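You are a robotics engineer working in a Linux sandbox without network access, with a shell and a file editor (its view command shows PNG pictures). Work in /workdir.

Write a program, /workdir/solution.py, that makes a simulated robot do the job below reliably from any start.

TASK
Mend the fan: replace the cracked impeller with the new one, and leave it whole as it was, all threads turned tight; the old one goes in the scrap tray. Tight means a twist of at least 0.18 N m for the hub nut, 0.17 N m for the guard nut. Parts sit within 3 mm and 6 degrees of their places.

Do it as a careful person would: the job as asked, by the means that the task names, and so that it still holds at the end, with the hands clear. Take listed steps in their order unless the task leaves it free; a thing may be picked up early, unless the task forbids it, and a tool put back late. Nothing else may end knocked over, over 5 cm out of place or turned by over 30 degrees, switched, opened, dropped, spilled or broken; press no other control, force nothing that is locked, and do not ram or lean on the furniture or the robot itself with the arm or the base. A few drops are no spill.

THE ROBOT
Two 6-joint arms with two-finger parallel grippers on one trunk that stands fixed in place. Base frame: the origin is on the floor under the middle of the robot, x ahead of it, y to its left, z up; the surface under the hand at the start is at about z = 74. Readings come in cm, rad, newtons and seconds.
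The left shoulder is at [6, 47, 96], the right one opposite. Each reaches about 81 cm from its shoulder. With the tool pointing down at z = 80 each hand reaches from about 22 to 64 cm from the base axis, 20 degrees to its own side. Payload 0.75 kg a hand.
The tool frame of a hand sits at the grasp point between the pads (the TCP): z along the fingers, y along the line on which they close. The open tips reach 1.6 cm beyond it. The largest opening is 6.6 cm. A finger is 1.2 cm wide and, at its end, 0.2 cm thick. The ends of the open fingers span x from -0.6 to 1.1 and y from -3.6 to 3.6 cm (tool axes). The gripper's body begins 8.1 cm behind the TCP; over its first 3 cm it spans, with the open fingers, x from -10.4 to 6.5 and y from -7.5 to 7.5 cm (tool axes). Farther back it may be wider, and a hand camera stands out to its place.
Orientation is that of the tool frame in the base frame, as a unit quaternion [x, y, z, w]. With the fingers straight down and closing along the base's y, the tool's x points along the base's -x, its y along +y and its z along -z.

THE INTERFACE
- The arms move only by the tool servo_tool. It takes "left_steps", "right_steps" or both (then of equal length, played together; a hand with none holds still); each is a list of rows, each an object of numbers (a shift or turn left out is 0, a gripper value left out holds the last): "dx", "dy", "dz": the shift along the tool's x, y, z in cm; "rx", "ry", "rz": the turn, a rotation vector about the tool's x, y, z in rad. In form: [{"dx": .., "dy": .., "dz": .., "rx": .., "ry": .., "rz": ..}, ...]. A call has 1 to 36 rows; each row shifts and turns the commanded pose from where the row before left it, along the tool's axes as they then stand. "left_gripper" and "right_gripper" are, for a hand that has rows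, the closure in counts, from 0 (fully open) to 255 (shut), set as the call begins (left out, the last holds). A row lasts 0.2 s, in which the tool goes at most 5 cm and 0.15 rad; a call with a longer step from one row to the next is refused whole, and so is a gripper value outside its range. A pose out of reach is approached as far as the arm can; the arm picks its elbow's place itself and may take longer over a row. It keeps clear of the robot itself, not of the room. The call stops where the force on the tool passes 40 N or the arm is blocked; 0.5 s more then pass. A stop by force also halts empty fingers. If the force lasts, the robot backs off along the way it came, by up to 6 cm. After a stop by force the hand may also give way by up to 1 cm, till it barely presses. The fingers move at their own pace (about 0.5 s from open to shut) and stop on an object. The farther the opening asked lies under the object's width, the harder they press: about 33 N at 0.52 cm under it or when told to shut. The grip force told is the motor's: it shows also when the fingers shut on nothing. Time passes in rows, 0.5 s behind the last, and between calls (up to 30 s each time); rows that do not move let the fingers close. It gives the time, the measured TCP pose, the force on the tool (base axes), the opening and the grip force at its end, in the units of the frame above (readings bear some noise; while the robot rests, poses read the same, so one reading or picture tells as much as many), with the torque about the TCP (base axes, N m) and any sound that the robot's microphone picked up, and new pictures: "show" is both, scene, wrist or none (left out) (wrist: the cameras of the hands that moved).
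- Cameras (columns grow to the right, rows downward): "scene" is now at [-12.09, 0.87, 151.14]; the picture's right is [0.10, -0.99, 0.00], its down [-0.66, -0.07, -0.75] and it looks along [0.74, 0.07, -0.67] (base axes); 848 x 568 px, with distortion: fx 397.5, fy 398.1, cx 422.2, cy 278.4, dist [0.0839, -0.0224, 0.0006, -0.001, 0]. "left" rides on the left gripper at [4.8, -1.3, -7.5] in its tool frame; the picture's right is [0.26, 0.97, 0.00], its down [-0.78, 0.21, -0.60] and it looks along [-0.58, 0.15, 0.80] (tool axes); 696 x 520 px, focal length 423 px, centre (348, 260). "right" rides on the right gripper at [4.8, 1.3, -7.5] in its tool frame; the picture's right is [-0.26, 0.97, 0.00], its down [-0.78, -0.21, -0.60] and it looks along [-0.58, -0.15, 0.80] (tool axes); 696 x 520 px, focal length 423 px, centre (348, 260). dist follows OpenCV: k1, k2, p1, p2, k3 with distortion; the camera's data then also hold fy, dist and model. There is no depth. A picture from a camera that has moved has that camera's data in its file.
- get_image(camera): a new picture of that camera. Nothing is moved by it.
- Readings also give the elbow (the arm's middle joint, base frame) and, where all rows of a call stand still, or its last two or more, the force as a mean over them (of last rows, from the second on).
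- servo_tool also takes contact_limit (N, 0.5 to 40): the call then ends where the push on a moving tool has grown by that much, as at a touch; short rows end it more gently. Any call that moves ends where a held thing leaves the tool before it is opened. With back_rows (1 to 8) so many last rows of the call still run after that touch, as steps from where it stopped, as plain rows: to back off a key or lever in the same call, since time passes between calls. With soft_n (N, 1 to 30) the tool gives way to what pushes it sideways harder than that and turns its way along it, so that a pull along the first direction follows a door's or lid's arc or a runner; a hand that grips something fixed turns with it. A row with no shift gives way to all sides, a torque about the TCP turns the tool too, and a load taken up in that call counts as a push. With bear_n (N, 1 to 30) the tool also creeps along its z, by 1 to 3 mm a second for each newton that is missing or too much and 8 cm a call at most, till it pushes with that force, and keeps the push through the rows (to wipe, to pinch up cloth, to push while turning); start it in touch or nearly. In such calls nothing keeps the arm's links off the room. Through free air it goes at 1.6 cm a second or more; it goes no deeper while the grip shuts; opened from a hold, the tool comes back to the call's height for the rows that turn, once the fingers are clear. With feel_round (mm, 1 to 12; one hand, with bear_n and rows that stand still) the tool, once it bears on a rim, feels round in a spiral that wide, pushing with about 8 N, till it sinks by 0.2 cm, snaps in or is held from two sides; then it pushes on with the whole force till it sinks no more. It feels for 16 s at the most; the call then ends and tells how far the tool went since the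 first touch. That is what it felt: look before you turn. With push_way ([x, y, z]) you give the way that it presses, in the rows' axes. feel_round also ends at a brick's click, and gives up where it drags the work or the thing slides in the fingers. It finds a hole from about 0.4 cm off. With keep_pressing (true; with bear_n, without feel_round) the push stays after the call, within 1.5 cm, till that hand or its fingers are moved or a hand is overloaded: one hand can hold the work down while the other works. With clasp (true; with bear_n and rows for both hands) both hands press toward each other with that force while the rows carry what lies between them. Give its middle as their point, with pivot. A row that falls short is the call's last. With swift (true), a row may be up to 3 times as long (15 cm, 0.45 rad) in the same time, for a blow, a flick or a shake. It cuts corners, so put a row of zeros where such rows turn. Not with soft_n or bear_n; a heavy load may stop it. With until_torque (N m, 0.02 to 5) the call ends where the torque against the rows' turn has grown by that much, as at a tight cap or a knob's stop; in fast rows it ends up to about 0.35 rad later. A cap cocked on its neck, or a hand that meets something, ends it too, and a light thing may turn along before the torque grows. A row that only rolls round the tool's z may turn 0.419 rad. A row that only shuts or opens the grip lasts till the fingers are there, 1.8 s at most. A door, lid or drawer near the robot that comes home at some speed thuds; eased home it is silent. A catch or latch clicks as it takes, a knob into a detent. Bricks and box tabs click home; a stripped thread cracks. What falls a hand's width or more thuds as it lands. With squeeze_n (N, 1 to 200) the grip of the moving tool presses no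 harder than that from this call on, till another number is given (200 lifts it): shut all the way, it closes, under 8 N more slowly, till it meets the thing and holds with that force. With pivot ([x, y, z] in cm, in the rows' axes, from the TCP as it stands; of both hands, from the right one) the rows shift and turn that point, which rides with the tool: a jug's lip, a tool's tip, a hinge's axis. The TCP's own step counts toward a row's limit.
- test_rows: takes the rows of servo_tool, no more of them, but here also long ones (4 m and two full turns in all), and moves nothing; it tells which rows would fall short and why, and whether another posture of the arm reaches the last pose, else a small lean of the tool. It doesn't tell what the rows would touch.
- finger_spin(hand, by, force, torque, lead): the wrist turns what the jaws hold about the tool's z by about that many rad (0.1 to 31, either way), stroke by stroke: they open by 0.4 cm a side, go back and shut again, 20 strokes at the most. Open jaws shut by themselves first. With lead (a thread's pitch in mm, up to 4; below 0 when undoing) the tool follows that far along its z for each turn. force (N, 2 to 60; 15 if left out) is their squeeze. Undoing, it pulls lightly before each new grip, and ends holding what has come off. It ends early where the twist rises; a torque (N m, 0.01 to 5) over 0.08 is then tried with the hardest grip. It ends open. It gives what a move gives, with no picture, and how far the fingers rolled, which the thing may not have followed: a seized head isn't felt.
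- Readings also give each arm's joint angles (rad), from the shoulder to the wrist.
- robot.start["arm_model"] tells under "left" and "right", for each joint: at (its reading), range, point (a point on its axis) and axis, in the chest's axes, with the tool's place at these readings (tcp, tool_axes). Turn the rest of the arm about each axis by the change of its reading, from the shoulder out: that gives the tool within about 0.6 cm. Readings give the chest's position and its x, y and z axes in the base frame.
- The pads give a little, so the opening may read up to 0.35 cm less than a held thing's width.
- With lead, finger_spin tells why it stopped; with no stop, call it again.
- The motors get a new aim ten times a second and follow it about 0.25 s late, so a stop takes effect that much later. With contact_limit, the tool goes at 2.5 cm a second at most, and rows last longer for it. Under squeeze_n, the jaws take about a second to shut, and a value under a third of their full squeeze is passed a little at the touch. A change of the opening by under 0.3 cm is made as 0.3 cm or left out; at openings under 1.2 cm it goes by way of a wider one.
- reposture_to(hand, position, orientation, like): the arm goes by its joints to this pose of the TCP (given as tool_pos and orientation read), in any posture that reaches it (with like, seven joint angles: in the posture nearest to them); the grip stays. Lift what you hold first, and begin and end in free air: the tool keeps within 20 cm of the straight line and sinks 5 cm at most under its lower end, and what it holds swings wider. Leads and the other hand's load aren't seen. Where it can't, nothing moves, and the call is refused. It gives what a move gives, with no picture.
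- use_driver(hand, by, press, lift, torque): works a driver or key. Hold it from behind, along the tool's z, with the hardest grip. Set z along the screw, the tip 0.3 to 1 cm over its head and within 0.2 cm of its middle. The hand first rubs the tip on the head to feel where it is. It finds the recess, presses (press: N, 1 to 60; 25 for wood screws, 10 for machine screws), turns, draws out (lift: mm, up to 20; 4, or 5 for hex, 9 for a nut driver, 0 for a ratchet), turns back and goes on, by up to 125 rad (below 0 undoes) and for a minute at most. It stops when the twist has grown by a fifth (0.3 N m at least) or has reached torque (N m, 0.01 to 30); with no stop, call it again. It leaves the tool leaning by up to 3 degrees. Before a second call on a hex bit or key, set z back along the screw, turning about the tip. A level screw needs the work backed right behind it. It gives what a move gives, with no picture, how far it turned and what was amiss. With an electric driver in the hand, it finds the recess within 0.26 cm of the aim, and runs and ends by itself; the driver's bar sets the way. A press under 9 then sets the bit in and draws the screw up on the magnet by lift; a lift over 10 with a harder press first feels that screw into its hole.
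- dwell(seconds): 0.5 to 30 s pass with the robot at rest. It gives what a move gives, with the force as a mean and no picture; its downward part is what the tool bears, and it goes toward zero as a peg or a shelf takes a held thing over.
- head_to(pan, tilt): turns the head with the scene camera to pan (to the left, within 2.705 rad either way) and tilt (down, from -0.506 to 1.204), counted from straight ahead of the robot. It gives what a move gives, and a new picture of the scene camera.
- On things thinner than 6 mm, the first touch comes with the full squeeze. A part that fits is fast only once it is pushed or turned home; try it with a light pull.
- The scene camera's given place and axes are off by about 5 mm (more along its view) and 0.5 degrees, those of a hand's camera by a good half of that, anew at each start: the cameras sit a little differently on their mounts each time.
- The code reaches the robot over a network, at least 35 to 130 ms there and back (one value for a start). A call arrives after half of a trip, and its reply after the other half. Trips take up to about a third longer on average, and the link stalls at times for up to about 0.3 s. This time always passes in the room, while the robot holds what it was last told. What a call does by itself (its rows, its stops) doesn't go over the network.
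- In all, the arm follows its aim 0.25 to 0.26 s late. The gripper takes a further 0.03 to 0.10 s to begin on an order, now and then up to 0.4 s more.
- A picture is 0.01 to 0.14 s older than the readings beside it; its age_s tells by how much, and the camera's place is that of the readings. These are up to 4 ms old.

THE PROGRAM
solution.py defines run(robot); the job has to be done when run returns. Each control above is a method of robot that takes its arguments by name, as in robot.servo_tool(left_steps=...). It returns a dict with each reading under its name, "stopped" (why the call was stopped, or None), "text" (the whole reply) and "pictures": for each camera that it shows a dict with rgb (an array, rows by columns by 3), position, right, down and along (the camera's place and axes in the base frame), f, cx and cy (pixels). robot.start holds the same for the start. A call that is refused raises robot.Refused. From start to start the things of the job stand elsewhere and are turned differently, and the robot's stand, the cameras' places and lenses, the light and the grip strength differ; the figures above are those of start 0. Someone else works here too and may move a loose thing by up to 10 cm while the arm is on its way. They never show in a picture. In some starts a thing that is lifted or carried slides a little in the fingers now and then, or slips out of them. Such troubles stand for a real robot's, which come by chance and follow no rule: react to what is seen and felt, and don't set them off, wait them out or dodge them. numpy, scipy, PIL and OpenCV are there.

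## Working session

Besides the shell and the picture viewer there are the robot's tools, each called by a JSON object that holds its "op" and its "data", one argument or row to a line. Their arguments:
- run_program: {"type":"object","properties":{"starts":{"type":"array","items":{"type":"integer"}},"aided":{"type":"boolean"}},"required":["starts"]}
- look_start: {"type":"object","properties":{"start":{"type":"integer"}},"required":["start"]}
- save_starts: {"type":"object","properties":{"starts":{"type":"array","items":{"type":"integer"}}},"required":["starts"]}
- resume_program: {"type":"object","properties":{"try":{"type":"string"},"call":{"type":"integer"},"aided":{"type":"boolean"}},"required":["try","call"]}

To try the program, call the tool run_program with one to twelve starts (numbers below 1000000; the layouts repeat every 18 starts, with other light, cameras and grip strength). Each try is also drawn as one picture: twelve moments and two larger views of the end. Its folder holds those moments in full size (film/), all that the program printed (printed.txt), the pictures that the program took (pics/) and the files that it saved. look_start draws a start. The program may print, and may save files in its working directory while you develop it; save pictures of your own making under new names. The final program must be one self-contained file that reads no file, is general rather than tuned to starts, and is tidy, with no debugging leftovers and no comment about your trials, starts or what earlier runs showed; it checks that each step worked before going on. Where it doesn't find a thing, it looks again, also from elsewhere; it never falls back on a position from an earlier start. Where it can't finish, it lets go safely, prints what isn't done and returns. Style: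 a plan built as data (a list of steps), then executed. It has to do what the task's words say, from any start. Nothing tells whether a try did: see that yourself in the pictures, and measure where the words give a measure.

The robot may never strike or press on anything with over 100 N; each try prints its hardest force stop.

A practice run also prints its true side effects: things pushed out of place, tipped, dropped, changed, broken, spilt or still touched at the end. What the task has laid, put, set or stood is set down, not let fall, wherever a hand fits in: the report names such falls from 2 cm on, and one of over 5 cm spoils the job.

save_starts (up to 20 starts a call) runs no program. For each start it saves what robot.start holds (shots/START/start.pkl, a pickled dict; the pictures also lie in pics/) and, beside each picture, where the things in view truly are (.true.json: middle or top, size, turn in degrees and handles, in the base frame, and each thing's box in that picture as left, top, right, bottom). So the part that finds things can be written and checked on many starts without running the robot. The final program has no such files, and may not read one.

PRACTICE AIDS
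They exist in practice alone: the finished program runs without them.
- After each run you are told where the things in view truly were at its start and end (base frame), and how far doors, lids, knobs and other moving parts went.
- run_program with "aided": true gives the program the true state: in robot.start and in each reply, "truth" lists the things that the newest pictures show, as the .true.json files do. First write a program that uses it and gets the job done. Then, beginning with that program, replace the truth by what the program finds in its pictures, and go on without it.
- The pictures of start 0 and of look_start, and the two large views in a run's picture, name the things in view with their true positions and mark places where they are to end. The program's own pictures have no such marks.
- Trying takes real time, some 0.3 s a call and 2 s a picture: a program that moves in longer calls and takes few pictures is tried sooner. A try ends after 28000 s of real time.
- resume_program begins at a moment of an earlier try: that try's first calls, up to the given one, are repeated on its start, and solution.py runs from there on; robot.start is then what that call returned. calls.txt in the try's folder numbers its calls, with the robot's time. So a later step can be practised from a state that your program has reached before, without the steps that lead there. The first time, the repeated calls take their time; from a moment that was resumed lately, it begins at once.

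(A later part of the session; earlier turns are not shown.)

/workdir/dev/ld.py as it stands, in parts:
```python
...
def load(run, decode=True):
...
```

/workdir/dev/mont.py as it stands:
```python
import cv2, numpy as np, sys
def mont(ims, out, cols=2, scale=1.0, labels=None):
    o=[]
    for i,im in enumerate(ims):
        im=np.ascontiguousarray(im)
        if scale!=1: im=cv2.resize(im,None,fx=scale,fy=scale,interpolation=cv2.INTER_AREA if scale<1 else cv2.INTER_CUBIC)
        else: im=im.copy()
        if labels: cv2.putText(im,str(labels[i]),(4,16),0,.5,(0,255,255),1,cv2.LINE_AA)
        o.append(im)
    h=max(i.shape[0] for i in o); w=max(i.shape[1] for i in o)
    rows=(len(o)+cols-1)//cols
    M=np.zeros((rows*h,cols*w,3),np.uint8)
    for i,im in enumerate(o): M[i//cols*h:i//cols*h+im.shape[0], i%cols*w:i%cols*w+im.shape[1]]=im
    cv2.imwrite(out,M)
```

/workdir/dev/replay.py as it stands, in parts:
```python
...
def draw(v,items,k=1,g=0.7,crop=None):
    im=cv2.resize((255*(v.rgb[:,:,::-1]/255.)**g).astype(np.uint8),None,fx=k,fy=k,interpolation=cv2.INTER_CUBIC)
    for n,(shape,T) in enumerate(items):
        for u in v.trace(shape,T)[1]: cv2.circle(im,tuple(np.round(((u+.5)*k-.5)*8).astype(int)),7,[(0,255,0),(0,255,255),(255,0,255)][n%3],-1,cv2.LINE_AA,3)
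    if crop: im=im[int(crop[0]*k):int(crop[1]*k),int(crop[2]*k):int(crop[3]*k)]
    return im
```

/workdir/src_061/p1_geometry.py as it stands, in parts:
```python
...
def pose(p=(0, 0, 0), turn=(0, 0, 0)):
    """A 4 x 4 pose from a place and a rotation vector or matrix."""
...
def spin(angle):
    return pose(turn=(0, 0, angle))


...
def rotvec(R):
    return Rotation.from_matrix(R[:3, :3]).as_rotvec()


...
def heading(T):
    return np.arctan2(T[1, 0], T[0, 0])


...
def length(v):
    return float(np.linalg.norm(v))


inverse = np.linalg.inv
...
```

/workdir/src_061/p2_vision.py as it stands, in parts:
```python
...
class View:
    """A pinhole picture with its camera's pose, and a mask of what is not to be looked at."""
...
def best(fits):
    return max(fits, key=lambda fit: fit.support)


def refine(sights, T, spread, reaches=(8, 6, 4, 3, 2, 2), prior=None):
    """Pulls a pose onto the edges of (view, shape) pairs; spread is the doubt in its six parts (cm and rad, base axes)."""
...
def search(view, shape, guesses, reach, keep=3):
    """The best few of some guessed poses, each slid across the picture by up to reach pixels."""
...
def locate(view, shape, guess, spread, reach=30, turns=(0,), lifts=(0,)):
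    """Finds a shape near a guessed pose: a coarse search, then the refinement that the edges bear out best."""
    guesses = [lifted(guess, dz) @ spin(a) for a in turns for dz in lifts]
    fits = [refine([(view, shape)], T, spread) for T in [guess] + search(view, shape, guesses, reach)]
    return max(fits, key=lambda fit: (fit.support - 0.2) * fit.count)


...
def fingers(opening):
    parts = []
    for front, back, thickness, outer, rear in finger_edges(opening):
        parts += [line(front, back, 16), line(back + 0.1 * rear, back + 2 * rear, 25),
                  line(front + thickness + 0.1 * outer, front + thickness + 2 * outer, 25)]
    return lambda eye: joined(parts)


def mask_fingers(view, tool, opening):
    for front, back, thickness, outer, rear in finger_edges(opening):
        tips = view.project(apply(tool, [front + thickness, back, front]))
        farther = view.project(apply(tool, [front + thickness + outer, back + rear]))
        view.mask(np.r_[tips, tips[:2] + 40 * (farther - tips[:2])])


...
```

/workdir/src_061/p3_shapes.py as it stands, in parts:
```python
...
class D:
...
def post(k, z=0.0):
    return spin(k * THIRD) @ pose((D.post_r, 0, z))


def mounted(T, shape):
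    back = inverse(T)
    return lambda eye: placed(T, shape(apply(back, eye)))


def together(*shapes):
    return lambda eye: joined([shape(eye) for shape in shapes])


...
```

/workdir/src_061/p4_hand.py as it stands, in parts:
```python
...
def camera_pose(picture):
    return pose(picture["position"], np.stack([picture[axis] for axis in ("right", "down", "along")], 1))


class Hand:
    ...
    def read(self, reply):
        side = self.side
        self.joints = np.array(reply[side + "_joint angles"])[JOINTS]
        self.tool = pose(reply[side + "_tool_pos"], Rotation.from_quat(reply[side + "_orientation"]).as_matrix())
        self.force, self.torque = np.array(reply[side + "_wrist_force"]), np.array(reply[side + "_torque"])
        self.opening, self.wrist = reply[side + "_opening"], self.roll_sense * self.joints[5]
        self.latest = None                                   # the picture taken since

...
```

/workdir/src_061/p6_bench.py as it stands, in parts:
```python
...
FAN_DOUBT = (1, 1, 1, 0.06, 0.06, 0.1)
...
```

```bash
cd /workdir && sed -n 330,621p src/p7_job.py
```

```text
    def bring(self, part, top, gap, doubt):
        """Holds a part with a gap over the top of its studs or shaft; gives the tool's pose for the first tap.

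        The part will hide the fan, so the empty hand first looks at that from the same posture.
        """
        hand = self.left

        def goals(held):
            turn = 0 if part is self.guard else self.handy_turn(hand, part, self.fan @ part.seat, held, LEANING_ROLL)[1]
            return lambda height, held: self.fan @ pose((0, 0, top + height), (0, 0, turn)) @ inverse(held)

        self.rest(self.right)
        self.recover(part)
        if hand.load is not part:
            held = self.coming_hold(hand, part)
            goal = goals(held)
            self.travel(hand, goal(3.5, held), part.gape)
            self.sight_fan(hand, 60, turns=(-0.05, 0, 0.05))
            hand.poise(goal(gap, held), 0.2)
            self.sight_fan(hand)
            self.take(hand, part)
        goal = goals(hand.held)
        self.travel(hand, goal(4, hand.held))
        self.sight_load(hand)
        hand.poise(goal(gap, hand.held))
        self.sight_load(hand)
        self.sight_fan(hand, 18, doubt)
        return goal(0.25, hand.held)

    def fit_impeller(self):
        if not self.new.fitted:
            self.feel_for(self.bring(self.new, D.shaft_top, 1.2, (0.2, 0.2, 0.1, 0.004, 0.004, 0.02)), 0.12, 0.2, 0.9)
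            self.push_home(self.new)

    def fit_guard(self):
        if not self.guard.fitted:
            self.feel_for(self.bring(self.guard, D.stud_top, 0.9, (0.15, 0.15, 0.05, 0.003, 0.003, 0.01)), 0.08, 0.13, 0.8)
            self.push_home(self.guard)

    def follow_load(self, nut):
        """Keeps count of a nut's angle while it may still roll between the pads."""
        with suppress(Trouble):
            self.sight_load(self.left)
        nut.pose = self.left.tool @ self.left.held
        nut.angle += wrap(heading(inverse(self.fan @ nut.seat) @ nut.pose) - nut.angle)

    def start_thread(self, nut):
        """Sets a nut on its stud, gives it a turn, and tries with a pull whether the thread has taken."""
        hand, on_post = self.left, nut.kind is GUARD_NUT
        self.recover(nut)
        self.take(hand, nut)
        top = nut.seat @ pose((0, 0, (D.stud_top if on_post else D.shaft_top) - nut.seat[2, 3]))
        self.travel(hand, hand.carrying(self.fan @ top @ pose((0, 0, 5)), -2.8))
        self.sight_load(hand)
        self.sight_fan(hand, 45, turns=(-0.05, 0, 0.05))
        angle = heading(inverse(self.fan @ top) @ hand.carrying(self.fan @ top, -2.82) @ hand.held)
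        angle -= (angle - START_ANGLE - nut.corner) % CORNERS * on_post

        def goal(height):
            return self.fan @ top @ pose((0, 0, height), (0, 0, angle)) @ inverse(hand.held)

        hand.poise(goal(3.5), 0.15)
        view = self.sight_fan(hand, 18, NEAR_DOUBT)
        if on_post:
            rise = pose((0, 0, D.stud_top))
            fit = locate(view, stud, self.fan @ top @ inverse(rise), (0.15, 0.15, 0.001, 1e-4, 1e-4, 1e-4), 9)
            top = inverse(self.fan) @ fit.pose @ rise if fit.support > 0.4 else top
        hand.poise(goal(0.6))
        self.sight_load(hand)
        if abs(hand.held[0, 3] + PAD_MIDDLE[0, 3]) > 0.3:
            self.park(nut)
            raise Trouble("the %s had slid in the fingers" % nut.name)
        self.sight_fan(hand, 18, NEAR_DOUBT)
        # A touch beside the hole gives the height, and with it the depth that the picture left in doubt.
        self.aside = -self.aside
        T = goal(0)
        hand.poise(T @ pose((0, self.aside, -0.45)), 0.15)
        if not hand.lower(1.5, 0.1, 3):
            raise Trouble("the %s doesn't touch its stud" % nut.name)
        ray = (T @ hand.mount)[:3, 3] - (T @ hand.held)[:3, 3]
        T = pose(ray * (hand.tool - T)[2, 3] / ray[2]) @ T @ (np.eye(4) if on_post else HUB_BORE)
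        for _ in range(3):
            T = self.feel_for(T, 0.06, 0.11, 0.12)
            self.follow_load(nut)
            if abs(wrap(nut.angle - angle)) < 3 * DEGREE or not on_post:
                break
            T = T @ spin(wrap(nut.angle - angle))
        nut.snug = nut.angle - THREAD
        nut.wait = np.clip((nut.corner + WAIT_ANGLE - nut.snug) % CORNERS, WAITS[0] + DEGREE, WAITS[1])
        for share in (1 / 3, 1 / 2, 1):
            self.stroke(nut, share * (hand.roll_at(hand.aim) - ROLL_LIMIT), False)
            self.follow_load(nut)
        if not hand.pull(2.1, 0.3, 6):
            raise Trouble("the thread of the %s hasn't taken" % nut.name)
        hand.load, nut.fitted = None, True
        self.release(nut)

    def screw_on(self, k):
        """Screws a nut on to short of where it can catch."""
        nut = self.hub_nut if k is None else self.nuts[k]
        if not nut.fitted:
            self.start_thread(nut)
        self.straddle(nut, -ROLL_LIMIT)
        strokes = (nut.slack - CATCH_RANGE) // (2 * ROLL_LIMIT)
        self.spin_to(nut, nut.angle - max(strokes, 0) * 1.99 * ROLL_LIMIT)
        self.release(nut)

    def set_nut(self, nut, slack, limit=np.inf, tight=0.0):
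        """Turns a nut that is near its seat to a slack, unless the twist passes a limit, and on until it is tight; gives the twist."""
        self.straddle(nut, np.sign(slack - nut.slack) * ROLL_LIMIT)
        self.left.grip(0)
        if slack < CATCH_RANGE < nut.slack:
            self.spin_to(nut, nut.snug + CATCH_RANGE)
        twist = self.creep(nut, nut.snug + slack, limit)
        if twist < tight - 0.02:
            twist = self.creep(nut, nut.snug - 2 * TURN, tight)
        self.release(nut)
        return twist

    def tighten_hub_nut(self):
        twist = self.set_nut(self.hub_nut, -2 * TURN, TIGHT + 0.04)
        if twist < TIGHT - 0.02:
            raise Trouble("the hub nut doesn't get tight")
        print("hub nut tight: %.2f N m" % twist)

    def drive_home(self, nut):
        """Tells whether a guard nut got tight: on its seat the twist rises gently, on a corner all at once."""
        nut.twists = []
        firm = self.set_nut(nut, -14 * DEGREE, 0.45, TIGHT) > TIGHT - 0.05
        gentle = np.mean([twist for angle, twist in nut.twists if 4.5 * DEGREE < angle - nut.angle < 16 * DEGREE] or 0) > 0.12
        if nut.slack > -9.5 * DEGREE:
            return False
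        if gentle:
            nut.snug = min(nut.snug, nut.angle + 18 * DEGREE)
        nut.counted = nut.counted and gentle
        return firm and gentle

    def unclamp_guard(self):
        for nut in sorted(self.nuts, key=lambda nut: nut.wait):
            if nut.slack < nut.wait - 1.5 * DEGREE:
                self.set_nut(nut, nut.wait)

    def jammed(self, nut, back):
        """Frees a nut from a corner. As the guard didn't give way, it sat wedged, or a waiting nut clamped it."""
        self.set_nut(nut, max(nut.slack + back, nut.wait))
        for other in self.nuts:
            if other is not nut and other.slack < CORNERS and (nut.slack > 2 * CORNERS or back < 0):
                other.wait = np.clip(other.wait + (2, -4, 2)[self.jams % 3] * DEGREE, *WAITS)
                self.set_nut(other, other.wait)
        self.wind_guard(-1)
        self.count_jam()

    def count_jam(self):
        self.jams += 1
        for nut in self.nuts:
            nut.counted = nut.counted and self.jams != 4
        raise Trouble("a guard nut jammed")

    def raise_guard_nuts(self):
        """Turns the nuts back to where they can't jam."""
        self.unclamp_guard()
        if all(nut.slack < CORNERS for nut in self.nuts):
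            self.wind_guard(-1)
        for k, nut in reversed(list(enumerate(self.nuts))):
            if nut.slack < CATCH_RANGE - 10 * DEGREE:
                self.push_guard(k)
                self.set_nut(nut, CATCH_RANGE)
                if nut.slack < CATCH_RANGE - 10 * DEGREE:
                    self.jammed(nut, -12 * DEGREE)

    def feel_corners(self, k):
        """Has a neighbour clamp the guard close to a nut, which then jams just short of a corner."""
        nut, clamp = self.nuts[k], self.nuts[k - 1]
        self.raise_guard_nuts()
        self.push_guard(k, 1)
        self.drive_home(clamp)
        if self.set_nut(nut, 2 * CORNERS, 0.24) < 0.24:
            raise Trouble("the corners of a guard nut can't be felt")
        nut.corner = nut.angle - 5 * DEGREE
        self.set_nut(nut, CATCH_RANGE)
        self.set_nut(clamp, CATCH_RANGE)

    def order_corners(self):
        """Feels for the corners of any nut that has lost count of them, and starts it anew on its thread."""
        for k, nut in list(enumerate(self.nuts)) * 3:
            if not nut.fitted:
                self.screw_on(k)
            if not nut.counted and all(other.fitted for other in self.nuts):
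                self.feel_corners(k)
                self.unscrew(nut)
                nut.counted = True
                self.screw_on(k)

    def tighten_guard_nuts(self):
        self.order_corners()
        self.unclamp_guard()
        for k, nut in enumerate(self.nuts):
            if nut.slack > nut.wait + 4 * DEGREE:
                self.push_guard(k)
                self.set_nut(nut, nut.wait, 0.45)
                if nut.slack > nut.wait + 4 * DEGREE:
                    self.jammed(nut, 12 * DEGREE)
        self.wind_guard(1)
        short = [nut for nut in self.nuts if not self.drive_home(nut)]
        if short:
            for nut in self.nuts:
                nut.wait = np.clip(nut.wait - (0.5 if nut in short else 2) * DEGREE, *WAITS)
            self.count_jam()
        print("guard nuts tight:", ", ".join("%.2f N m at %.0f degrees past the seat" % (max(twist for _, twist in nut.twists), -nut.slack / DEGREE)
                                             for nut in self.nuts))

    def put_fan_back(self):
        self.draw_fan(self.home[:3, 3], 1.5)
        if abs(wrap(heading(self.fan) - heading(self.home))) > 0.4:
            raise Trouble("the fan stands turned")

    def stand_clear(self):
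        for hand in (self.right, self.left):
            self.rest(hand)

    # ---- carrying out the plan

    def back_off(self, afresh):
        """Gets the hands free of the work and looks at the fan again; for a fresh start the load is set down."""
        for part in self.loose(self.left.load or self.right.load):
            part.astray = part.astray or part.hold is not None
        for hand in (self.left, self.right):
            hand.lag = np.zeros(6)
            if not hand.load and hand.opening < WIDEST - 1.2:
                hand.grip(hand.opening + 0.9)
            if hand.tool[2, 3] < TABLE + 19:
                hand.shift((0, 0, min(6, TABLE + 20 - hand.tool[2, 3])), 1)
        if self.left.load and afresh:
            self.park(self.left.load)
        if self.fan is not None and not self.left.load and not self.right.load:
            self.rest(self.right)
            self.find_fan(self.left)

    def unload(self, hand):
        if hand.load and hand.lower(30, 0.4, 6):
            self.let_go(hand)

    @staticmethod
    def attempt(step, *arguments):
        try:
            step(*arguments)
            return True
        except Exception as trouble:
            print("trouble:", trouble)
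            return False

    def carry_out(self, plan):
        for number, (text, step, *arguments) in enumerate(plan):
            for failures in range(1, TRIES + 1):
                if self.attempt(step, self, *arguments):
                    break
                self.attempt(self.back_off, failures % 2 == 0)
            else:
                for hand in (self.right, self.left):
                    self.attempt(self.unload, hand)
                    self.attempt(self.rest, hand)
                print("not done:", "; ".join(text for text, *_ in plan[number:]))
                return
        print("done: the fan is mended")


PLAN = [
    ("find the hand cameras' places", Job.calibrate),
    ("find the new impeller and the tray", Job.take_stock),
    ("draw the fan within reach", Job.make_room, 2),
    ("slacken the second guard nut", Job.slacken, 1),
    ("slacken the first guard nut", Job.slacken, 0),
    ("rock the guard away from the third nut", Job.rock_guard, 2),
    ("slacken the third guard nut", Job.slacken, 2),
    ("draw the fan between the arms", Job.make_room),
    *[("take off guard nut %d" % (k + 1), Job.take_off_nut, k) for k in range(3)],
    ("take off the guard", Job.take_off_guard),
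    ("take off the hub nut", Job.take_off_nut, None),
    ("put the cracked impeller in the scrap tray", Job.scrap_impeller),
    ("fit the new impeller", Job.fit_impeller),
    ("screw on the hub nut", Job.screw_on, None),
    ("tighten the hub nut", Job.tighten_hub_nut),
    ("fit the guard", Job.fit_guard),
    *[("screw on guard nut %d" % (k + 1), Job.screw_on, k) for k in range(3)],
    ("tighten the guard nuts", Job.tighten_guard_nuts),
    ("put the fan back in its place", Job.put_fan_back),
    ("take the hands clear", Job.stand_clear),
]


def run(robot):
    Job(robot).carry_out(PLAN)
```

```bash
cd /workdir && cat runs/061_start71/printed.txt; tail -42 runs/061_start71/calls.txt | cut -c1-150; ls runs/061_start71; ls runs/061_start71/pics | sort -n | tail -30 | tr '\n' ' '
```

```text
hub nut tight: 0.40 N m
trouble: the thread of the guard nut hasn't taken
trouble: a guard nut jammed
trouble: the fan doesn't show where it should be
trouble: the fan doesn't show where it should be
trouble: the fan doesn't show where it should be
trouble: the fan doesn't show where it should be
trouble: the fan doesn't show where it should be
trouble: the fan doesn't show where it should be
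trouble: the fan doesn't show where it should be
not done: tighten the guard nuts; put the fan back in its place; take the hands clear
2047 2888.4 s servo_tool
2048 2889.2 s servo_tool
2049 2889.9 s servo_tool
2050 2890.7 s servo_tool
2051 2891.5 s servo_tool
2052 2892.2 s servo_tool
2053 2893.0 s servo_tool
2054 2893.7 s servo_tool
2055 2895.0 s servo_tool
2056 2896.2 s servo_tool
2057 2897.3 s servo_tool
2058 2904.9 s servo_tool
2059 2904.9 s get_image
2060 2906.1 s servo_tool
2061 2907.4 s servo_tool
2062 2912.6 s servo_tool
2063 2912.7 s get_image
2064 2916.3 s servo_tool
2065 2916.4 s get_image
2066 2919.7 s servo_tool
2067 2922.6 s servo_tool
2068 2922.7 s get_image
2069 2925.9 s servo_tool
2070 2928.9 s servo_tool
2071 2931.8 s servo_tool
2072 2932.6 s servo_tool
2073 2933.3 s servo_tool
2074 2934.1 s servo_tool
2075 2934.8 s servo_tool
2076 2935.6 s servo_tool
2077 2936.3 s servo_tool
2078 2937.1 s servo_tool
2079 2937.9 s servo_tool
2080 2939.0 s servo_tool
2081 2940.0 s servo_tool
2082 2947.3 s servo_tool
2083 2947.4 s get_image
2084 2948.8 s servo_tool
2085 2950.1 s servo_tool
2086 2955.3 s servo_tool
2087 2955.3 s get_image
2088 2959.1 s servo_tool
calls.txt
film
film.png
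pics
printed.txt
solution.py
2056_left.json 2056_left.png 2070_left.json 2070_left.png 2072_left.json 2072_left.png 2074_left.json 2074_left.png 2076_left.json 2076_left.png 2079_left.json 2079_left.png 2112_left.json 2112_left.png 2115_left.json 2115_left.png 2118_left.json 2118_left.png 2134_left.json 2134_left.png 2138_left.json 2138_left.png 2140_left.json 2140_left.png 2143_left.json 2143_left.png 2159_left.json 2159_left.png 2163_left.json 2163_left.png 
```

```bash
cd /workdir && cat runs/061_start45/printed.txt; tail -70 runs/061_start45/calls.txt | cut -c1-120 | tr '\n' '|'; ls runs/061_start45/pics | sort -n | tail -40 | tr '\n' ' '; echo; cat runs/061_start118/printed.txt; cat dev/rec.py dev/wrap.py
```

```text
trouble: the new impeller doesn't show where it should be
trouble: the hub nut doesn't show where it should be
trouble: the hub nut slipped out of the fingers
trouble: the left arm was stopped: stopped in row 31 (left hand): the force on the tool passed its limit at 43 N (the readings are from after the stop); the commanded pose is now the measured one
trouble: the left arm was stopped: stopped in row 31 (left hand): the force on the tool passed its limit at 42 N (the readings are from after the stop); the commanded pose is now the measured one
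trouble: the left arm was stopped: stopped in row 31 (left hand): the force on the tool passed its limit at 42 N (the readings are from after the stop); the commanded pose is now the measured one
trouble: the left arm was stopped: stopped in row 31 (left hand): the force on the tool passed its limit at 46 N (the readings are from after the stop); the commanded pose is now the measured one
trouble: the left arm was stopped: stopped in row 31 (left hand): the force on the tool passed its limit at 52 N (the readings are from after the stop); the commanded pose is now the measured one
trouble: the left arm was stopped: stopped in row 31 (left hand): the force on the tool passed its limit at 48 N (the readings are from after the stop); the commanded pose is now the measured one
not done: screw on the hub nut; tighten the hub nut; fit the guard; screw on guard nut 1; screw on guard nut 2; screw on guard nut 3; tighten the guard nuts; put the fan back in its place; take the hands clear
793 1162.6 s servo_tool|794 1167.2 s servo_tool|795 1167.3 s get_image|796 1170.9 s servo_tool|797 1171.0 s get_image|798 1174.0 s servo_tool|799 1174.1 s get_image|800 1178.7 s servo_tool|801 1178.8 s get_image|802 1186.5 s servo_tool|803 1187.5 s servo_tool|804 1189.3 s servo_tool|805 1193.1 s servo_tool|806 1193.1 s get_image|807 1196.7 s servo_tool|808 1196.7 s get_image|809 1199.7 s servo_tool|810 1199.9 s get_image|811 1204.6 s servo_tool|812 1204.6 s get_image|813 1212.5 s servo_tool|814 1213.5 s servo_tool|815 1215.3 s servo_tool|816 1219.1 s servo_tool|817 1219.2 s get_image|818 1222.7 s servo_tool|819 1222.8 s get_image|820 1225.8 s servo_tool|821 1225.9 s get_image|822 1230.6 s servo_tool|823 1230.7 s get_image|824 1238.6 s servo_tool|825 1239.4 s servo_tool|826 1241.2 s servo_tool|827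 1245.0 s servo_tool|828 1245.0 s get_image|829 1248.5 s servo_tool|830 1248.6 s get_image|831 1251.5 s servo_tool|832 1251.6 s get_image|833 1256.2 s servo_tool|834 1256.3 s get_image|835 1264.3 s servo_tool|836 1265.2 s servo_tool|837 1267.0 s servo_tool|838 1270.8 s servo_tool|839 1270.9 s get_image|840 1274.4 s servo_tool|841 1274.5 s get_image|842 1277.4 s servo_tool|843 1277.5 s get_image|844 1282.1 s servo_tool|845 1282.2 s get_image|846 1289.9 s servo_tool|847 1290.7 s servo_tool|848 1292.5 s servo_tool|849 1296.3 s servo_tool|850 1296.4 s get_image|851 1299.9 s servo_tool|852 1300.0 s get_image|853 1302.9 s servo_tool|854 1303.0 s get_image|855 1307.6 s servo_tool|856 1307.7 s get_image|857 1315.4 s servo_tool|858 1316.4 s servo_tool|859 1318.2 s servo_tool|860 1322.0 s servo_tool|861 1322.1 s get_image|862 1325.8 s servo_tool|866_left.json 866_left.png 868_left.json 868_left.png 870_left.json 870_left.png 875_left.json 875_left.png 877_left.json 877_left.png 879_left.json 879_left.png 881_left.json 881_left.png 886_left.json 886_left.png 888_left.json 888_left.png 891_left.json 891_left.png 893_left.json 893_left.png 898_left.json 898_left.png 900_left.json 900_left.png 902_left.json 902_left.png 904_left.json 904_left.png 909_left.json 909_left.png 911_left.json 911_left.png 913_left.json 913_left.png 915_left.json 915_left.png 921_left.json 921_left.png 
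hub nut tight: 0.38 N m
trouble: the guard nut slipped out of the fingers
trouble: the guard nut lies where it can't be got at
trouble: the guard nut lies where it can't be got at
trouble: the guard nut doesn't show where it should be
trouble: the guard nut lies where it can't be got at
trouble: the guard nut lies where it can't be got at
trouble: the guard nut doesn't show where it should be
trouble: the guard nut lies where it can't be got at
not done: screw on guard nut 1; screw on guard nut 2; screw on guard nut 3; tighten the guard nuts; put the fan back in its place; take the hands clear
import pickle as _pk, cv2 as _cv, os as _os
class Recorder:
    """Development only: logs every call and reply."""
    def __init__(self, robot):
        self._r, self.start, self.Refused, self.n = robot, robot.start, robot.Refused, 0
        self.truth=robot.start.get('truth'); self._f = open('rec.pkl', 'wb'); self._put('start', {}, robot.start)
        if len(robot.start.get('pictures') or {})<3:
            self.start=dict(robot.start); self.start['pictures']={c:self.get_image(camera=c)['pictures'][c] for c in ('left','right','scene')}
    def _put(self, name, kw, r):
        r = dict(r)
        if r.get('pictures'):
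            r['pictures'] = {c: dict(p, rgb=_cv.imencode('.png', p['rgb'])[1]) for c, p in r['pictures'].items()}
        _pk.dump((name, kw, r), self._f); self._f.flush()
    def note(self, *a):
        _pk.dump(('note', a, {}), self._f); self._f.flush()
    def __getattr__(self, name):
        def call(**kw):
            r = getattr(self._r, name)(**kw); self.n += 1
            self._put(name, kw, r)
            if r.get('pictures'): self.truth=r.get('truth')
            return r
        return call


# ---- development only: logging, checkpoints, resuming
import pickle, os, sys, time, traceback, functools
np.set_printoptions(precision=2, suppress=True, linewidth=250)
_S = dict(robot=None, job=None, depth=0, t=0.0, base=0, f=None)
def log(*a):
    _S['f'].write('%7.1f #%d %s%s\n' % (_S['t'], _S['base'] + _S['robot'].n, '  ' * _S['depth'], ' '.join(str(x) for x in a))); _S['f'].flush()
def _short(x):
    if isinstance(x, Part): return x.name + (str(_S['job'].nuts.index(x)) if x in _S['job'].nuts else '')
    if isinstance(x, Hand): return x.side[0].upper()
    if isinstance(x, Job): return ''
    if isinstance(x, np.ndarray): return '%s@%.0f' % (x[:3, 3], np.degrees(heading(x))) if x.shape == (4, 4) else str(x) if x.size < 8 else 'arr'
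    if isinstance(x, (float, np.floating)): return '%.2f' % x
    if isinstance(x, (tuple, list)): return '(' + ','.join(_short(y) for y in x[:6]) + ')'
    if isinstance(x, (View, np.bool_, bool)) or callable(x): return str(x) if not isinstance(x, View) and not callable(x) else '.'
    return str(x)
def traced(cls, name, after=None, enter=True):
    fn = getattr(cls, name, None)
    if fn is None: return
    @functools.wraps(fn)
    def wrapped(*a, **k):
        head = name + ' ' + ' '.join(_short(x) for x in a) + ' ' + ' '.join('%s=%s' % (n, _short(x)) for n, x in k.items())
        if enter: log(head)
        _S['depth'] += 1
        try: r = fn(*a, **k)
        except Exception as e:
            if not getattr(e, 'logged', 0): log('!!', name, repr(e), '' if isinstance(e, Trouble) else traceback.format_exc()[-900:])
            e.logged = 1; raise
        finally: _S['depth'] -= 1
        if after: log('=' if enter else head + ' =', after(r, *a))
        return r
    setattr(cls, name, wrapped)
def _truth(name, T):
    tr = _S['robot'].truth or []
    c = [t for t in tr if t['name'].endswith(name) and 'centre' in t]
    return min(c, key=lambda t: length(np.array(t['centre'][:2]) - T[:2, 3])) if c and T is not None else None
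def _partinfo(part):
    job = _S['job']; t = _truth(part.name, part.pose); fr = _truth('fan frame', job.fan); s = _short(part.pose)
    if 'nut' in part.name:
        s += ' ang %.0f slack %.0f' % (np.degrees(part.angle), np.degrees(part.slack))
        if t and fr and part.fitted:
            s += ' angerr %.0f' % wrap(np.degrees(part.angle + heading(part.seat)) - (t['yaw'] - fr['yaw']), 360)
        elif t: s += ' headerr %.0f' % wrap(np.degrees(heading(part.pose)) - t['yaw'] - 90, 360)
    return s + (' true %s y%s t%s' % (t['centre'], t['yaw'], t['tilt']) if t else '')
def _faninfo():
    job = _S['job']; fr = _truth('fan frame', job.fan)
    return _short(job.fan) + ' tilt %.1f' % np.degrees(np.arccos(min(1, job.fan[2, 2]))) + (' true %s y%s t%s' % (fr['centre'][:2], fr['yaw'] + 90, fr['tilt']) if fr else '')
def _hs(h): return 'p %s F %s w %.2f' % (h.tool[:3, 3], h.force, h.opening)
_read = Hand.read
def _read2(self, reply):
    _read(self, reply); _S['t'] = reply['time_s']; extra = reply.get('text', '').split('head pan')[-1].split('\n', 1)[1:]
    if _S['job'] and (reply.get('stopped') or extra): log('REPLY', reply.get('stopped'), extra, _hs(self))
Hand.read = _read2
_look = Hand.look
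def _look2(self):
    v = _look(self); f = sys._getframe(1); names = []
    while f and len(names) < 3:
        if f.f_code.co_name not in ('wrapped', 'look_past_load'): names.append(f.f_code.co_name)
        f = f.f_back
    self.robot.note('pic', '/'.join(names[::-1]), v.camera, self.tool, self.opening); return v
Hand.look = _look2
_found = found
def found(fit, what, *a, **k):
    _S['fit'] = 'sup %.2f n%d' % (fit.support, fit.count)
    try: return _found(fit, what, *a, **k)
    except Trouble: log('!! fit', what, _S['fit'], _short(fit.pose)); raise
for _n in dir(Job):
    if _n.startswith('_') or _n in ('carry_out', 'attempt', 'fan_shape', 'grasp', 'grip_height', 'check_grip', 'views', 'travel', 'rest', 'loose', 'relief', 'usual_grip', 'coming_hold', 'look_round', 'place_in_tray') or not callable(getattr(Job, _n)): continue
    if _n == 'sight_fan': traced(Job, _n, lambda r, j, *a: _S['fit'] + ' ' + _faninfo(), False)
    elif _n == 'sight': traced(Job, _n, lambda r, j, h, p, *a: _S['fit'] + ' ' + _partinfo(p) + ' off %s' % (inverse(h.tool) @ p.pose)[:3, 3], False)
    elif _n == 'sight_load': traced(Job, _n, lambda r, j, h: _S['fit'] + ' held %s tilt %.1f w %.2f' % (_short(h.held), np.degrees(np.arccos(min(1, (h.tool @ h.held)[2, 2]))), h.opening), False)
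    elif _n == 'stroke': traced(Job, _n, lambda r, j, nut, *a: 'tw %.2f ang %.0f slack %.0f F %s' % (r, np.degrees(nut.angle), np.degrees(nut.slack), j.left.force), False)
    elif _n in ('creep', 'lift', 'set_nut', 'seek', 'spot_any_fan', 'drive_home'): traced(Job, _n, lambda r, *a: _short(r))
    elif _n in ('parking_spot', 'handy_turn', 'suspects'): traced(Job, _n, lambda r, *a: _short(r), False)
    elif _n == 'inspect': traced(Job, _n, lambda r, j, h, p, T: 'None' if r is None else _short(r) + ' axis %s' % r[:3, 2])
    elif _n in ('hunt', 'choose_grip'): traced(Job, _n, lambda r, j, h, p: _partinfo(p) + ' axis %s hold %s' % (p.pose[:3, 2], None if p.hold is None else (p.hold[:3, 2], (p.pose @ p.hold)[:3, 2])))
    elif _n == 'find_tray': traced(Job, _n, lambda r, j: _short(j.tray) + str(_truth('tray', j.tray) and _truth('tray', j.tray)['centre']))
    else: traced(Job, _n)
traced(Hand, 'tap', lambda r, h, *a: '%s %s' % (r, _hs(h)), False)
for _n in ('lower', 'pull'): traced(Hand, _n, lambda r, h, *a: '%s %s' % (r, _hs(h)), False)
for _n in ('poise', 'settle'): traced(Hand, _n, lambda r, h, T, *a: 'miss %s lag %s' % (difference(T, h.tool)[:3], h.lag[:3]), False)
traced(Hand, 'travel', lambda r, h, *a: _hs(h), False)
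_PLAIN = (np.ndarray, float, int, bool, type(None), np.floating, np.bool_, str)
def _pack(x, job):
    if isinstance(x, Part): return ('__part', job.parts.index(x))
    if isinstance(x, dict): return ('__dict', [(_pack(k, job), _pack(v, job)) for k, v in x.items()])
    if isinstance(x, (list, set)): return ('__' + type(x).__name__, [_pack(v, job) for v in x])
    return x
def _unpack(x, job):
    if isinstance(x, tuple) and x and isinstance(x[0], str):
        if x[0] == '__part': return job.parts[x[1]]
        if x[0] == '__dict': return {_unpack(k, job): _unpack(v, job) for k, v in x[1]}
        if x[0] == '__list': return [_unpack(v, job) for v in x[1]]
        if x[0] == '__set': return {_unpack(v, job) for v in x[1]}
    return x
def _owners(job): return [job, job.left, job.right] + job.parts
def save_state(job, index):
    skip = {'latest', 'robot', 'left', 'right', 'nuts', 'parts', 'guard', 'hub_nut', 'old', 'new', 'kind', 'name', 'seat', 'is_nut'} | set(Kind._fields)
    st = [{k: _pack(v, job) for k, v in o.__dict__.items() if k not in skip} for o in _owners(job)]
    n = _S['base'] + job.robot.n
    pickle.dump((index, n, st), open('state_%02d_%d.pkl' % (index, n), 'wb'))
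import re, glob
NUMBER = int((re.search(r'start(\d+)', os.getcwd()) or [0, 0])[1])
def _resume_file():
    """RESUME is RUN/state.pkl, or 'RUNNUMBER:STEP' (the first checkpoint of that step in that run of this start)"""
    if ':' not in RESUME: return '/workdir/runs/' + RESUME
    number, step = RESUME.split(':')
    return min(glob.glob('/workdir/runs/%s_start%d/state_%02d_*.pkl' % (number, NUMBER, int(step))), key=lambda f: int(f.split('_')[-1][:-4]))
def run(robot):
    _S['robot'] = robot = Recorder(robot); _S['f'] = open('log.txt', 'w'); t0 = time.process_time()
    _S['job'] = job = Job(robot); first = 0
    if RESUME:
        first, _S['base'], st = pickle.load(open(_resume_file(), 'rb'))
        _S['base'] -= 0
        for o, d in zip(_owners(job), st): o.__dict__.update({k: _unpack(v, job) for k, v in d.items()})
    def hook(index, step):
        def hooked(job, *a):
            save_state(job, index); log('==== STEP', index, PLAN[index][0])
            if index == STOP: raise SystemExit
            return getattr(job, step.__name__)(*a)
        return hooked
    plan = [(text, hook(i, step), *a) for i, (text, step, *a) in enumerate(PLAN)][first:]
    try:
        if 'experiment' in globals(): experiment(job, plan)
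        else: job.carry_out(plan)
    except SystemExit: pass
    except Exception: log(traceback.format_exc()); print(traceback.format_exc()[-700:])
    print('t %.0f calls %d cpu %.0f' % (_S['t'], _S['base'] + robot.n, time.process_time() - t0))
```

```bash
cd /workdir && cat > dev/fp.py <<'E'
# fp.py RUN n1 n2 ... : montage of a final run's pictures -> v/a.png
import sys, json, glob, cv2, numpy as np
run=sys.argv[1]; ims=[]
for n in sys.argv[2:]:
    f=glob.glob(f'runs/{run}/pics/{int(n):03d}_*.png')[0]; im=cv2.resize(cv2.imread(f),(696,520)); j=json.load(open(f[:-4]+'.json'))
    cv2.putText(im,n,(5,25),0,0.9,(0,255,255),2); ims.append(im); print(n, j.get('position'), j.get('along'))
while len(ims)%min(3,len(ims)): ims.append(ims[0]*0)
k=min(3,len(ims))
cv2.imwrite('v/a.png',cv2.resize(np.vstack([np.hstack(ims[i:i+k]) for i in range(0,len(ims),k)]),None,fx=.75,fy=.75))
E
cat runs/061_start71/pics/2163_left.json | head -c 600; echo; ls runs/061_start71/pics | grep png | sort -n | tail -75 | cut -d_ -f1 | tr '\n' ' '; python3 dev/fp.py 061_start71 2134 2138 2140 2143 2159 2163
```

```text
{"position": [32.55, 15.99, 108.88], "right": [0.5115, 0.8593, -0.0019], "down": [0.7018, -0.4165, 0.5779], "along": [0.4957, -0.2969, -0.8161], "f": 423.2, "cx": 348.0, "cy": 260.0, "age_s": 0.11}
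1677 1680 1683 1695 1698 1701 1703 1736 1739 1743 1755 1759 1761 1764 1778 1781 1783 1785 1787 1790 1792 1829 1831 1833 1838 1842 1844 1847 1849 1852 1862 1865 1868 1884 1887 1889 1923 1926 1929 1946 1950 1952 1955 1970 1973 1976 1978 2016 2018 2020 2022 2026 2030 2032 2035 2037 2040 2042 2051 2054 2056 2070 2072 2074 2076 2079 2112 2115 2118 2134 2138 2140 2143 2159 2163 2134 [28.21, 5.69, 97.88] [-0.1835, 0.5401, -0.8213]
2138 [32.3, 16.5, 108.72] [0.498, -0.2921, -0.8166]
2140 [38.09, 18.48, 98.83] [-0.1612, -0.5469, -0.8215]
2143 [37.53, 17.65, 97.86] [-0.1896, -0.533, -0.8245]
2159 [28.65, 4.79, 98.07] [-0.1823, 0.54, -0.8217]
2163 [32.55, 15.99, 108.88] [0.4957, -0.2969, -0.8161]
```

View /workdir/v/a.png

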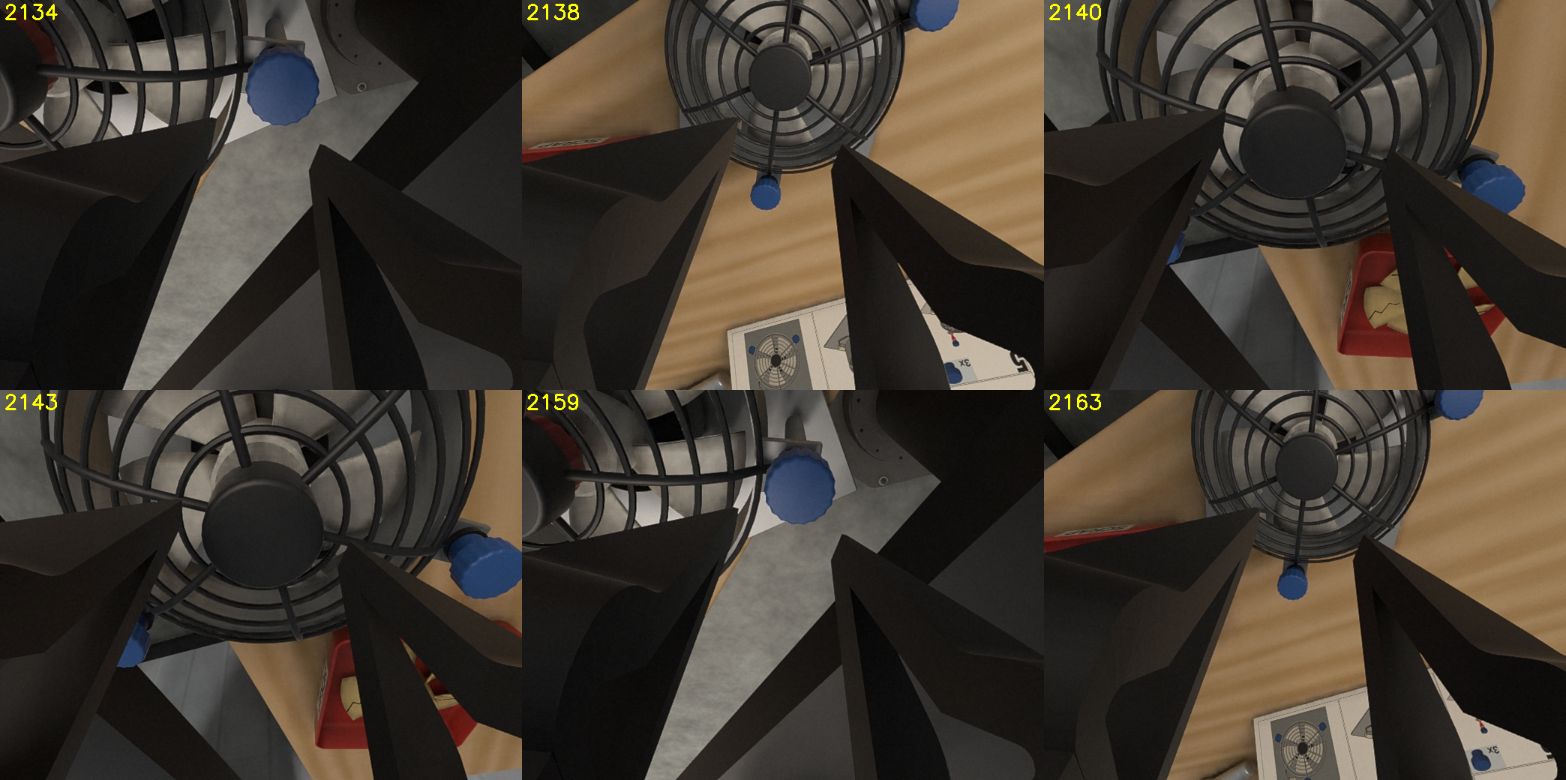

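```bash
cd /workdir && cat dev/gm.py | head -20; cat dev/replay.py | head -50; ls runs/061_start71/pics | sort -n | head -24 | tr '\n' ' '; head -12 runs/061_start71/calls.txt; cat dev/cg.py
```

```text
"""offline: guard offset relative to the nuts in recorded pictures"""
import sys,re,pickle,glob; sys.path.insert(0,'/workdir/dev')
import numpy as np, cv2
exec(''.join(open(f).read()+'\n' for f in sorted(glob.glob('/workdir/src/p[1-6]*.py'))))
from pv import stream
np.set_printoptions(precision=3,suppress=True,linewidth=200)
def pics(run, want, base=0):
    last=None
    for n,nm,kw,r in stream(run):
        if nm=='get_image' and 'left' in r.get('pictures',{}): last=r['pictures']['left']
        if nm=='note' and last is not None and want(n+base,kw[1]):
            p=dict(last,rgb=cv2.imdecode(last['rgb'],1)); v=View(p,kw[2]); mask_fingers(v,kw[3],kw[4]); yield n+base,kw[1],v
def fanlog(run):
    out={}
    for l in open('/workdir/runs/%s/log.txt'%run):
        m=re.search(r'#(\d+) +sight_fan.*n\d+ \[(.*?)\]@(\S+)',l)
        if m: out[int(m[1])]=pose([float(x) for x in m[2].split()],(0,0,np.radians(float(m[3]))))
    return out
def offset(view, fan, slacks=(0,0,0)):
    nuts=together(*(mounted(post(k,D.nut_seat+s/3600),guard_nut) for k,s in enumerate(slacks)))
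"""offline replay of a recorded try from one of its checkpoints, with the code in src/"""
import sys,os,glob,pickle,cv2,numpy as np
sys.path.insert(0,'/workdir/dev')
from pv import stream
from mont import mont
class Diverged(BaseException): pass
def events(run):
    return [(n,nm,kw,r) for n,nm,kw,r in stream(run) if nm!='note']
def decode(r):
    r=dict(r)
    if r.get('pictures'): r['pictures']={c:dict(p,rgb=cv2.imdecode(p['rgb'],1)) for c,p in r['pictures'].items()}
    return r
class Replay:
    class Refused(Exception): pass
    def __init__(s,E,n,stop=1e9):
        s.E,s.n,s.stop=E,n,stop;s.start=decode(E[0][3]);s.truth=None
        if len(s.start.get('pictures') or {})<3: s.start['pictures']={c:p for e in E[1:4] for c,p in decode(e[3])['pictures'].items()}
    def note(s,*a): pass
    def __getattr__(s,name):
        def call(**kw):
            if s.n+1>=len(s.E) or s.E[s.n+1][1]!=name or s.n>=s.stop: raise Diverged('call %d: %s'%(s.n+1,name))
            s.n+=1;r=decode(s.E[s.n][3])
            if r.get('pictures'): s.truth=r.get('truth')
            return r
        return call
def module(src=None):
    G={'__name__':'sol'}
    text=open(src).read().replace('\nRESUME, STOP = ','\nRESUME, STOP = None, None #') if src else '\n\n'.join(open(f).read() for f in sorted(glob.glob('/workdir/src/p[1-9]*.py')))+'\nRESUME=STOP=None\n'+open('/workdir/dev/wrap.py').read()
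    open('/tmp/sol.py','w').write(text);exec(compile(text,'/tmp/sol.py','exec'),G);return G
def restore(G,run,state,E=None,stop=1e9,quiet=True,base=0):
    E=E or events(run);first,n,st=pickle.load(open('/workdir/runs/%s/%s'%(run,state),'rb'))
    S=G['_S'];S['robot']=robot=Replay(E,n-base,stop-base);S['f']=open(os.devnull,'w') if quiet else sys.stdout;S['base']=base;S['depth']=0
    S['job']=job=G['Job'](robot)
    for o,d in zip(G['_owners'](job),st): o.__dict__.update({k:G['_unpack'](v,job) for k,v in d.items()})
    return job,first
def states(run,step): return sorted((os.path.basename(f) for f in glob.glob('/workdir/runs/%s/state_%02d_*.pkl'%(run,step))),key=lambda f:int(f[9:-4]))
def do(G,job,i):
    t,step,*a=G['PLAN'][i]
    try: getattr(job,step.__name__)(*a)
    except (Diverged,G['Trouble']) as e: return e
def draw(v,items,k=1,g=0.7,crop=None):
    im=cv2.resize((255*(v.rgb[:,:,::-1]/255.)**g).astype(np.uint8),None,fx=k,fy=k,interpolation=cv2.INTER_CUBIC)
    for n,(shape,T) in enumerate(items):
        for u in v.trace(shape,T)[1]: cv2.circle(im,tuple(np.round(((u+.5)*k-.5)*8).astype(int)),7,[(0,255,0),(0,255,255),(255,0,255)][n%3],-1,cv2.LINE_AA,3)
    if crop: im=im[int(crop[0]*k):int(crop[1]*k),int(crop[2]*k):int(crop[3]*k)]
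    return im
000_left.json 000_left.png 000_right.json 000_right.png 000_scene.json 000_scene.png 003_right.json 003_right.png 006_right.json 006_right.png 009_left.json 009_left.png 012_left.json 012_left.png 013_scene.json 013_scene.png 014_scene.json 014_scene.png 016_left.json 016_left.png 019_left.json 019_left.png 023_left.json 023_left.png 1 2.8 s servo_tool
2 3.5 s servo_tool
3 3.6 s get_image
4 5.1 s servo_tool
5 5.1 s get_image
6 8.9 s servo_tool
7 9.6 s servo_tool
8 9.7 s get_image
9 10.8 s servo_tool
10 10.9 s get_image
11 12.3 s head_to
12 13.9 s head_to
import sys,itertools; sys.path.insert(0,'/workdir/dev')
from replay import *
G=module(); pose,spin,tip,UP=G['pose'],G['spin'],G['tip'],G['UP']
run='059_start39'; E=[(a,b,c,d) for a,b,c,d in itertools.islice(stream(run),4) if b!='note']
job,_=restore(G,run,'state_08_414.pkl',E); nut=job.nuts[0]
nut.pose=pose((51.7,36.85,74.78))@spin(np.arctan2(.97,.25))@tip(1.58)
for _ in range(3):
    job.choose_grip(job.left,nut); T=nut.pose@nut.hold; print(nut.hold[:3,2].round(2),T[:3,2].round(2),'body',G['apply'](T,G['BODY'])[:,2].min().round(1)); nut.tried.append(T[:3,2])
nut.tried.clear()
rng=np.random.default_rng(0); rows=[]
for i in range(150):
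    x,y=rng.uniform(28,62),rng.uniform(-5,65); tilt=rng.choice([1.19,1.62,np.pi])
    if job.relief(nut)[G['cells']((x,y))]>job.floor+.1: continue
    T=pose((x,y,0))@spin(rng.uniform(0,6.28))@tip(tilt); T=G['lifted'](T,job.floor-G['apply'](T,nut.hulls[0])[:,2].min()); nut.pose=T
    try: job.choose_grip(job.left,nut); rows.append(1)
    except G['Trouble']: rows.append(0); print('none %.0f,%.0f tilt %.1f reach %.0f'%(x,y,tilt,np.hypot(x-6,y-47)),end='; ')
print(len(rows),np.mean(rows))
```

```bash
cd /workdir && cat > dev/fo.py <<'E'
"""offline views of a final-build run (camera poses from the json files)"""
import sys,json,glob; sys.path.insert(0,'/workdir/dev')
import numpy as np, cv2
exec(''.join(open(f).read()+'\n' for f in sorted(glob.glob('/workdir/src/p[1-9]*.py'))))
from replay import draw
np.set_printoptions(precision=2,suppress=True,linewidth=200)
def picture(run,n):
    f=glob.glob(f'/workdir/runs/{run}/pics/{int(n):03d}_left.png')[0]; j=json.load(open(f[:-4]+'.json'))
    return dict(j,rgb=cv2.imread(f)[:,:,::-1].copy())
r,a=np.array([0.26,0.97,0]),np.array([-0.58,0.15,0.80]); r/=length(r); a-=r*(a@r); a/=length(a)
M0=pose((4.8,-1.3,-7.5),np.c_[r,np.cross(a,r),a])
def mount(run,ns=(9,12)):
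    sights=[(View(picture(run,n),np.eye(4)),mounted(inverse(M0),fingers(w))) for n,w in zip(ns,(6.59,2.4))]
    starts=search(*sights[0],[pose((0,0,z)) for z in (-.5,-.25,0,.25,.5)],45,keep=5)
    fit=best(refine(sights,T,(0.3,0.3,0.3,0.006,0.006,0.006),prior=np.eye(4)) for T in starts)
    return M0@inverse(fit.pose)
def view(run,n,M,opening):
    p=picture(run,n); tool=camera_pose(p)@inverse(M0); v=View(p,tool@M); mask_fingers(v,tool,opening); v.tool=tool; return v
E
cat > /tmp/t1.py <<'E'
exec(open('/workdir/dev/fo.py').read())
run='061_start71'; M=mount(run)
shape=together(plate,guard,*(mounted(post(k,D.nut_seat+0.05),guard_nut) for k in range(3)))
v=view(run,2138,M,3.2)
fits=[locate(v,shape,pose((36.3,13.7,74.3))@spin(a),FAN_DOUBT,72,(-.08,0,.08),(-1,0,1)) for a in np.radians(np.arange(0,360,20))]
f=best(fits); print(f.support,f.count,f.pose[:3,3],np.degrees(heading(f.pose))); T=f.pose; ims=[]
for n,w in ((2140,5.2),(2143,5.2),(2159,3.2)):
    v=view(run,n,M,w); f=locate(v,shape,T,FAN_DOUBT,45,(-.05,0,.05)); T=f.pose
    print(n,f.support,f.count,f.pose[:3,3],np.degrees(heading(f.pose)),rotvec(f.pose@spin(-heading(f.pose))))
    ims.append(draw(v,[(shape,T)]))
for name,s in (('plate',plate),('guard',guard),('nuts',together(*(mounted(post(k,D.nut_seat+0.05),guard_nut) for k in range(3))))):
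    g=refine([(v,s)],T,np.ones(6)*1e-4,(2,)); print(name,g.support,g.count)
cv2.imwrite('/workdir/v/a.png',np.hstack(ims[1:]))
E
python3 /tmp/t1.py
```

```text
0.7688477360317871 409 [38.19 13.66 73.53] -38.413003905749854
2140 0.6930851531443429 328 [37.32 13.43 73.54] -39.74887377844682 [ 0.01 -0.08  0.  ]
2143 0.6653973676266434 328 [37.21 13.32 73.72] -39.7838699396504 [ 0.01 -0.07  0.  ]
2159 0.3424912788243103 145 [37.49 11.56 73.65] -41.12641882126844 [-0.02 -0.06  0.  ]
plate 0.15314652680738122 25
guard 0.2030999405019287 84
nuts 0.5644531523109558 36
```

View /workdir/v/a.png

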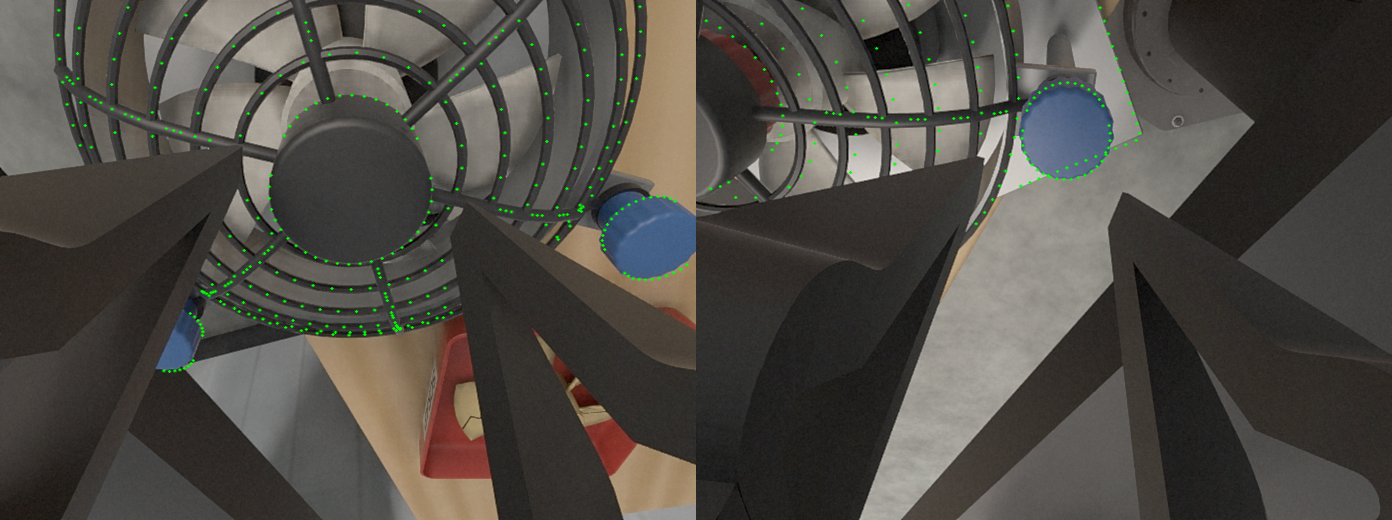

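```bash
cd /workdir && python3 dev/fp.py 061_start45 902 904 909 911 913 915; cat runs/059_start*/log.txt | grep -o 'sight_fan.*sup [0-9.]*' | awk '{print $NF}' | python3 -c "
import sys,numpy as np
x=np.array([float(l) for l in sys.stdin]); print(len(x),np.histogram(x,np.arange(.3,1.01,.05))[0])"
```

```text
902 [40.76, 32.06, 92.41] [0.5946, -0.1061, -0.797]
904 [49.23, 11.41, 101.41] [0.0993, 0.5871, -0.8034]
909 [29.11, 12.2, 108.25] [0.4511, -0.3662, -0.8139]
911 [36.51, 45.42, 104.76] [0.461, -0.3898, -0.7971]
913 [40.72, 31.98, 92.11] [0.5973, -0.1076, -0.7947]
915 [49.07, 11.44, 101.56] [0.1049, 0.5868, -0.803]
781 [  0   0   0   3   9  42  81 149 185 116  72  35  49  37]
```

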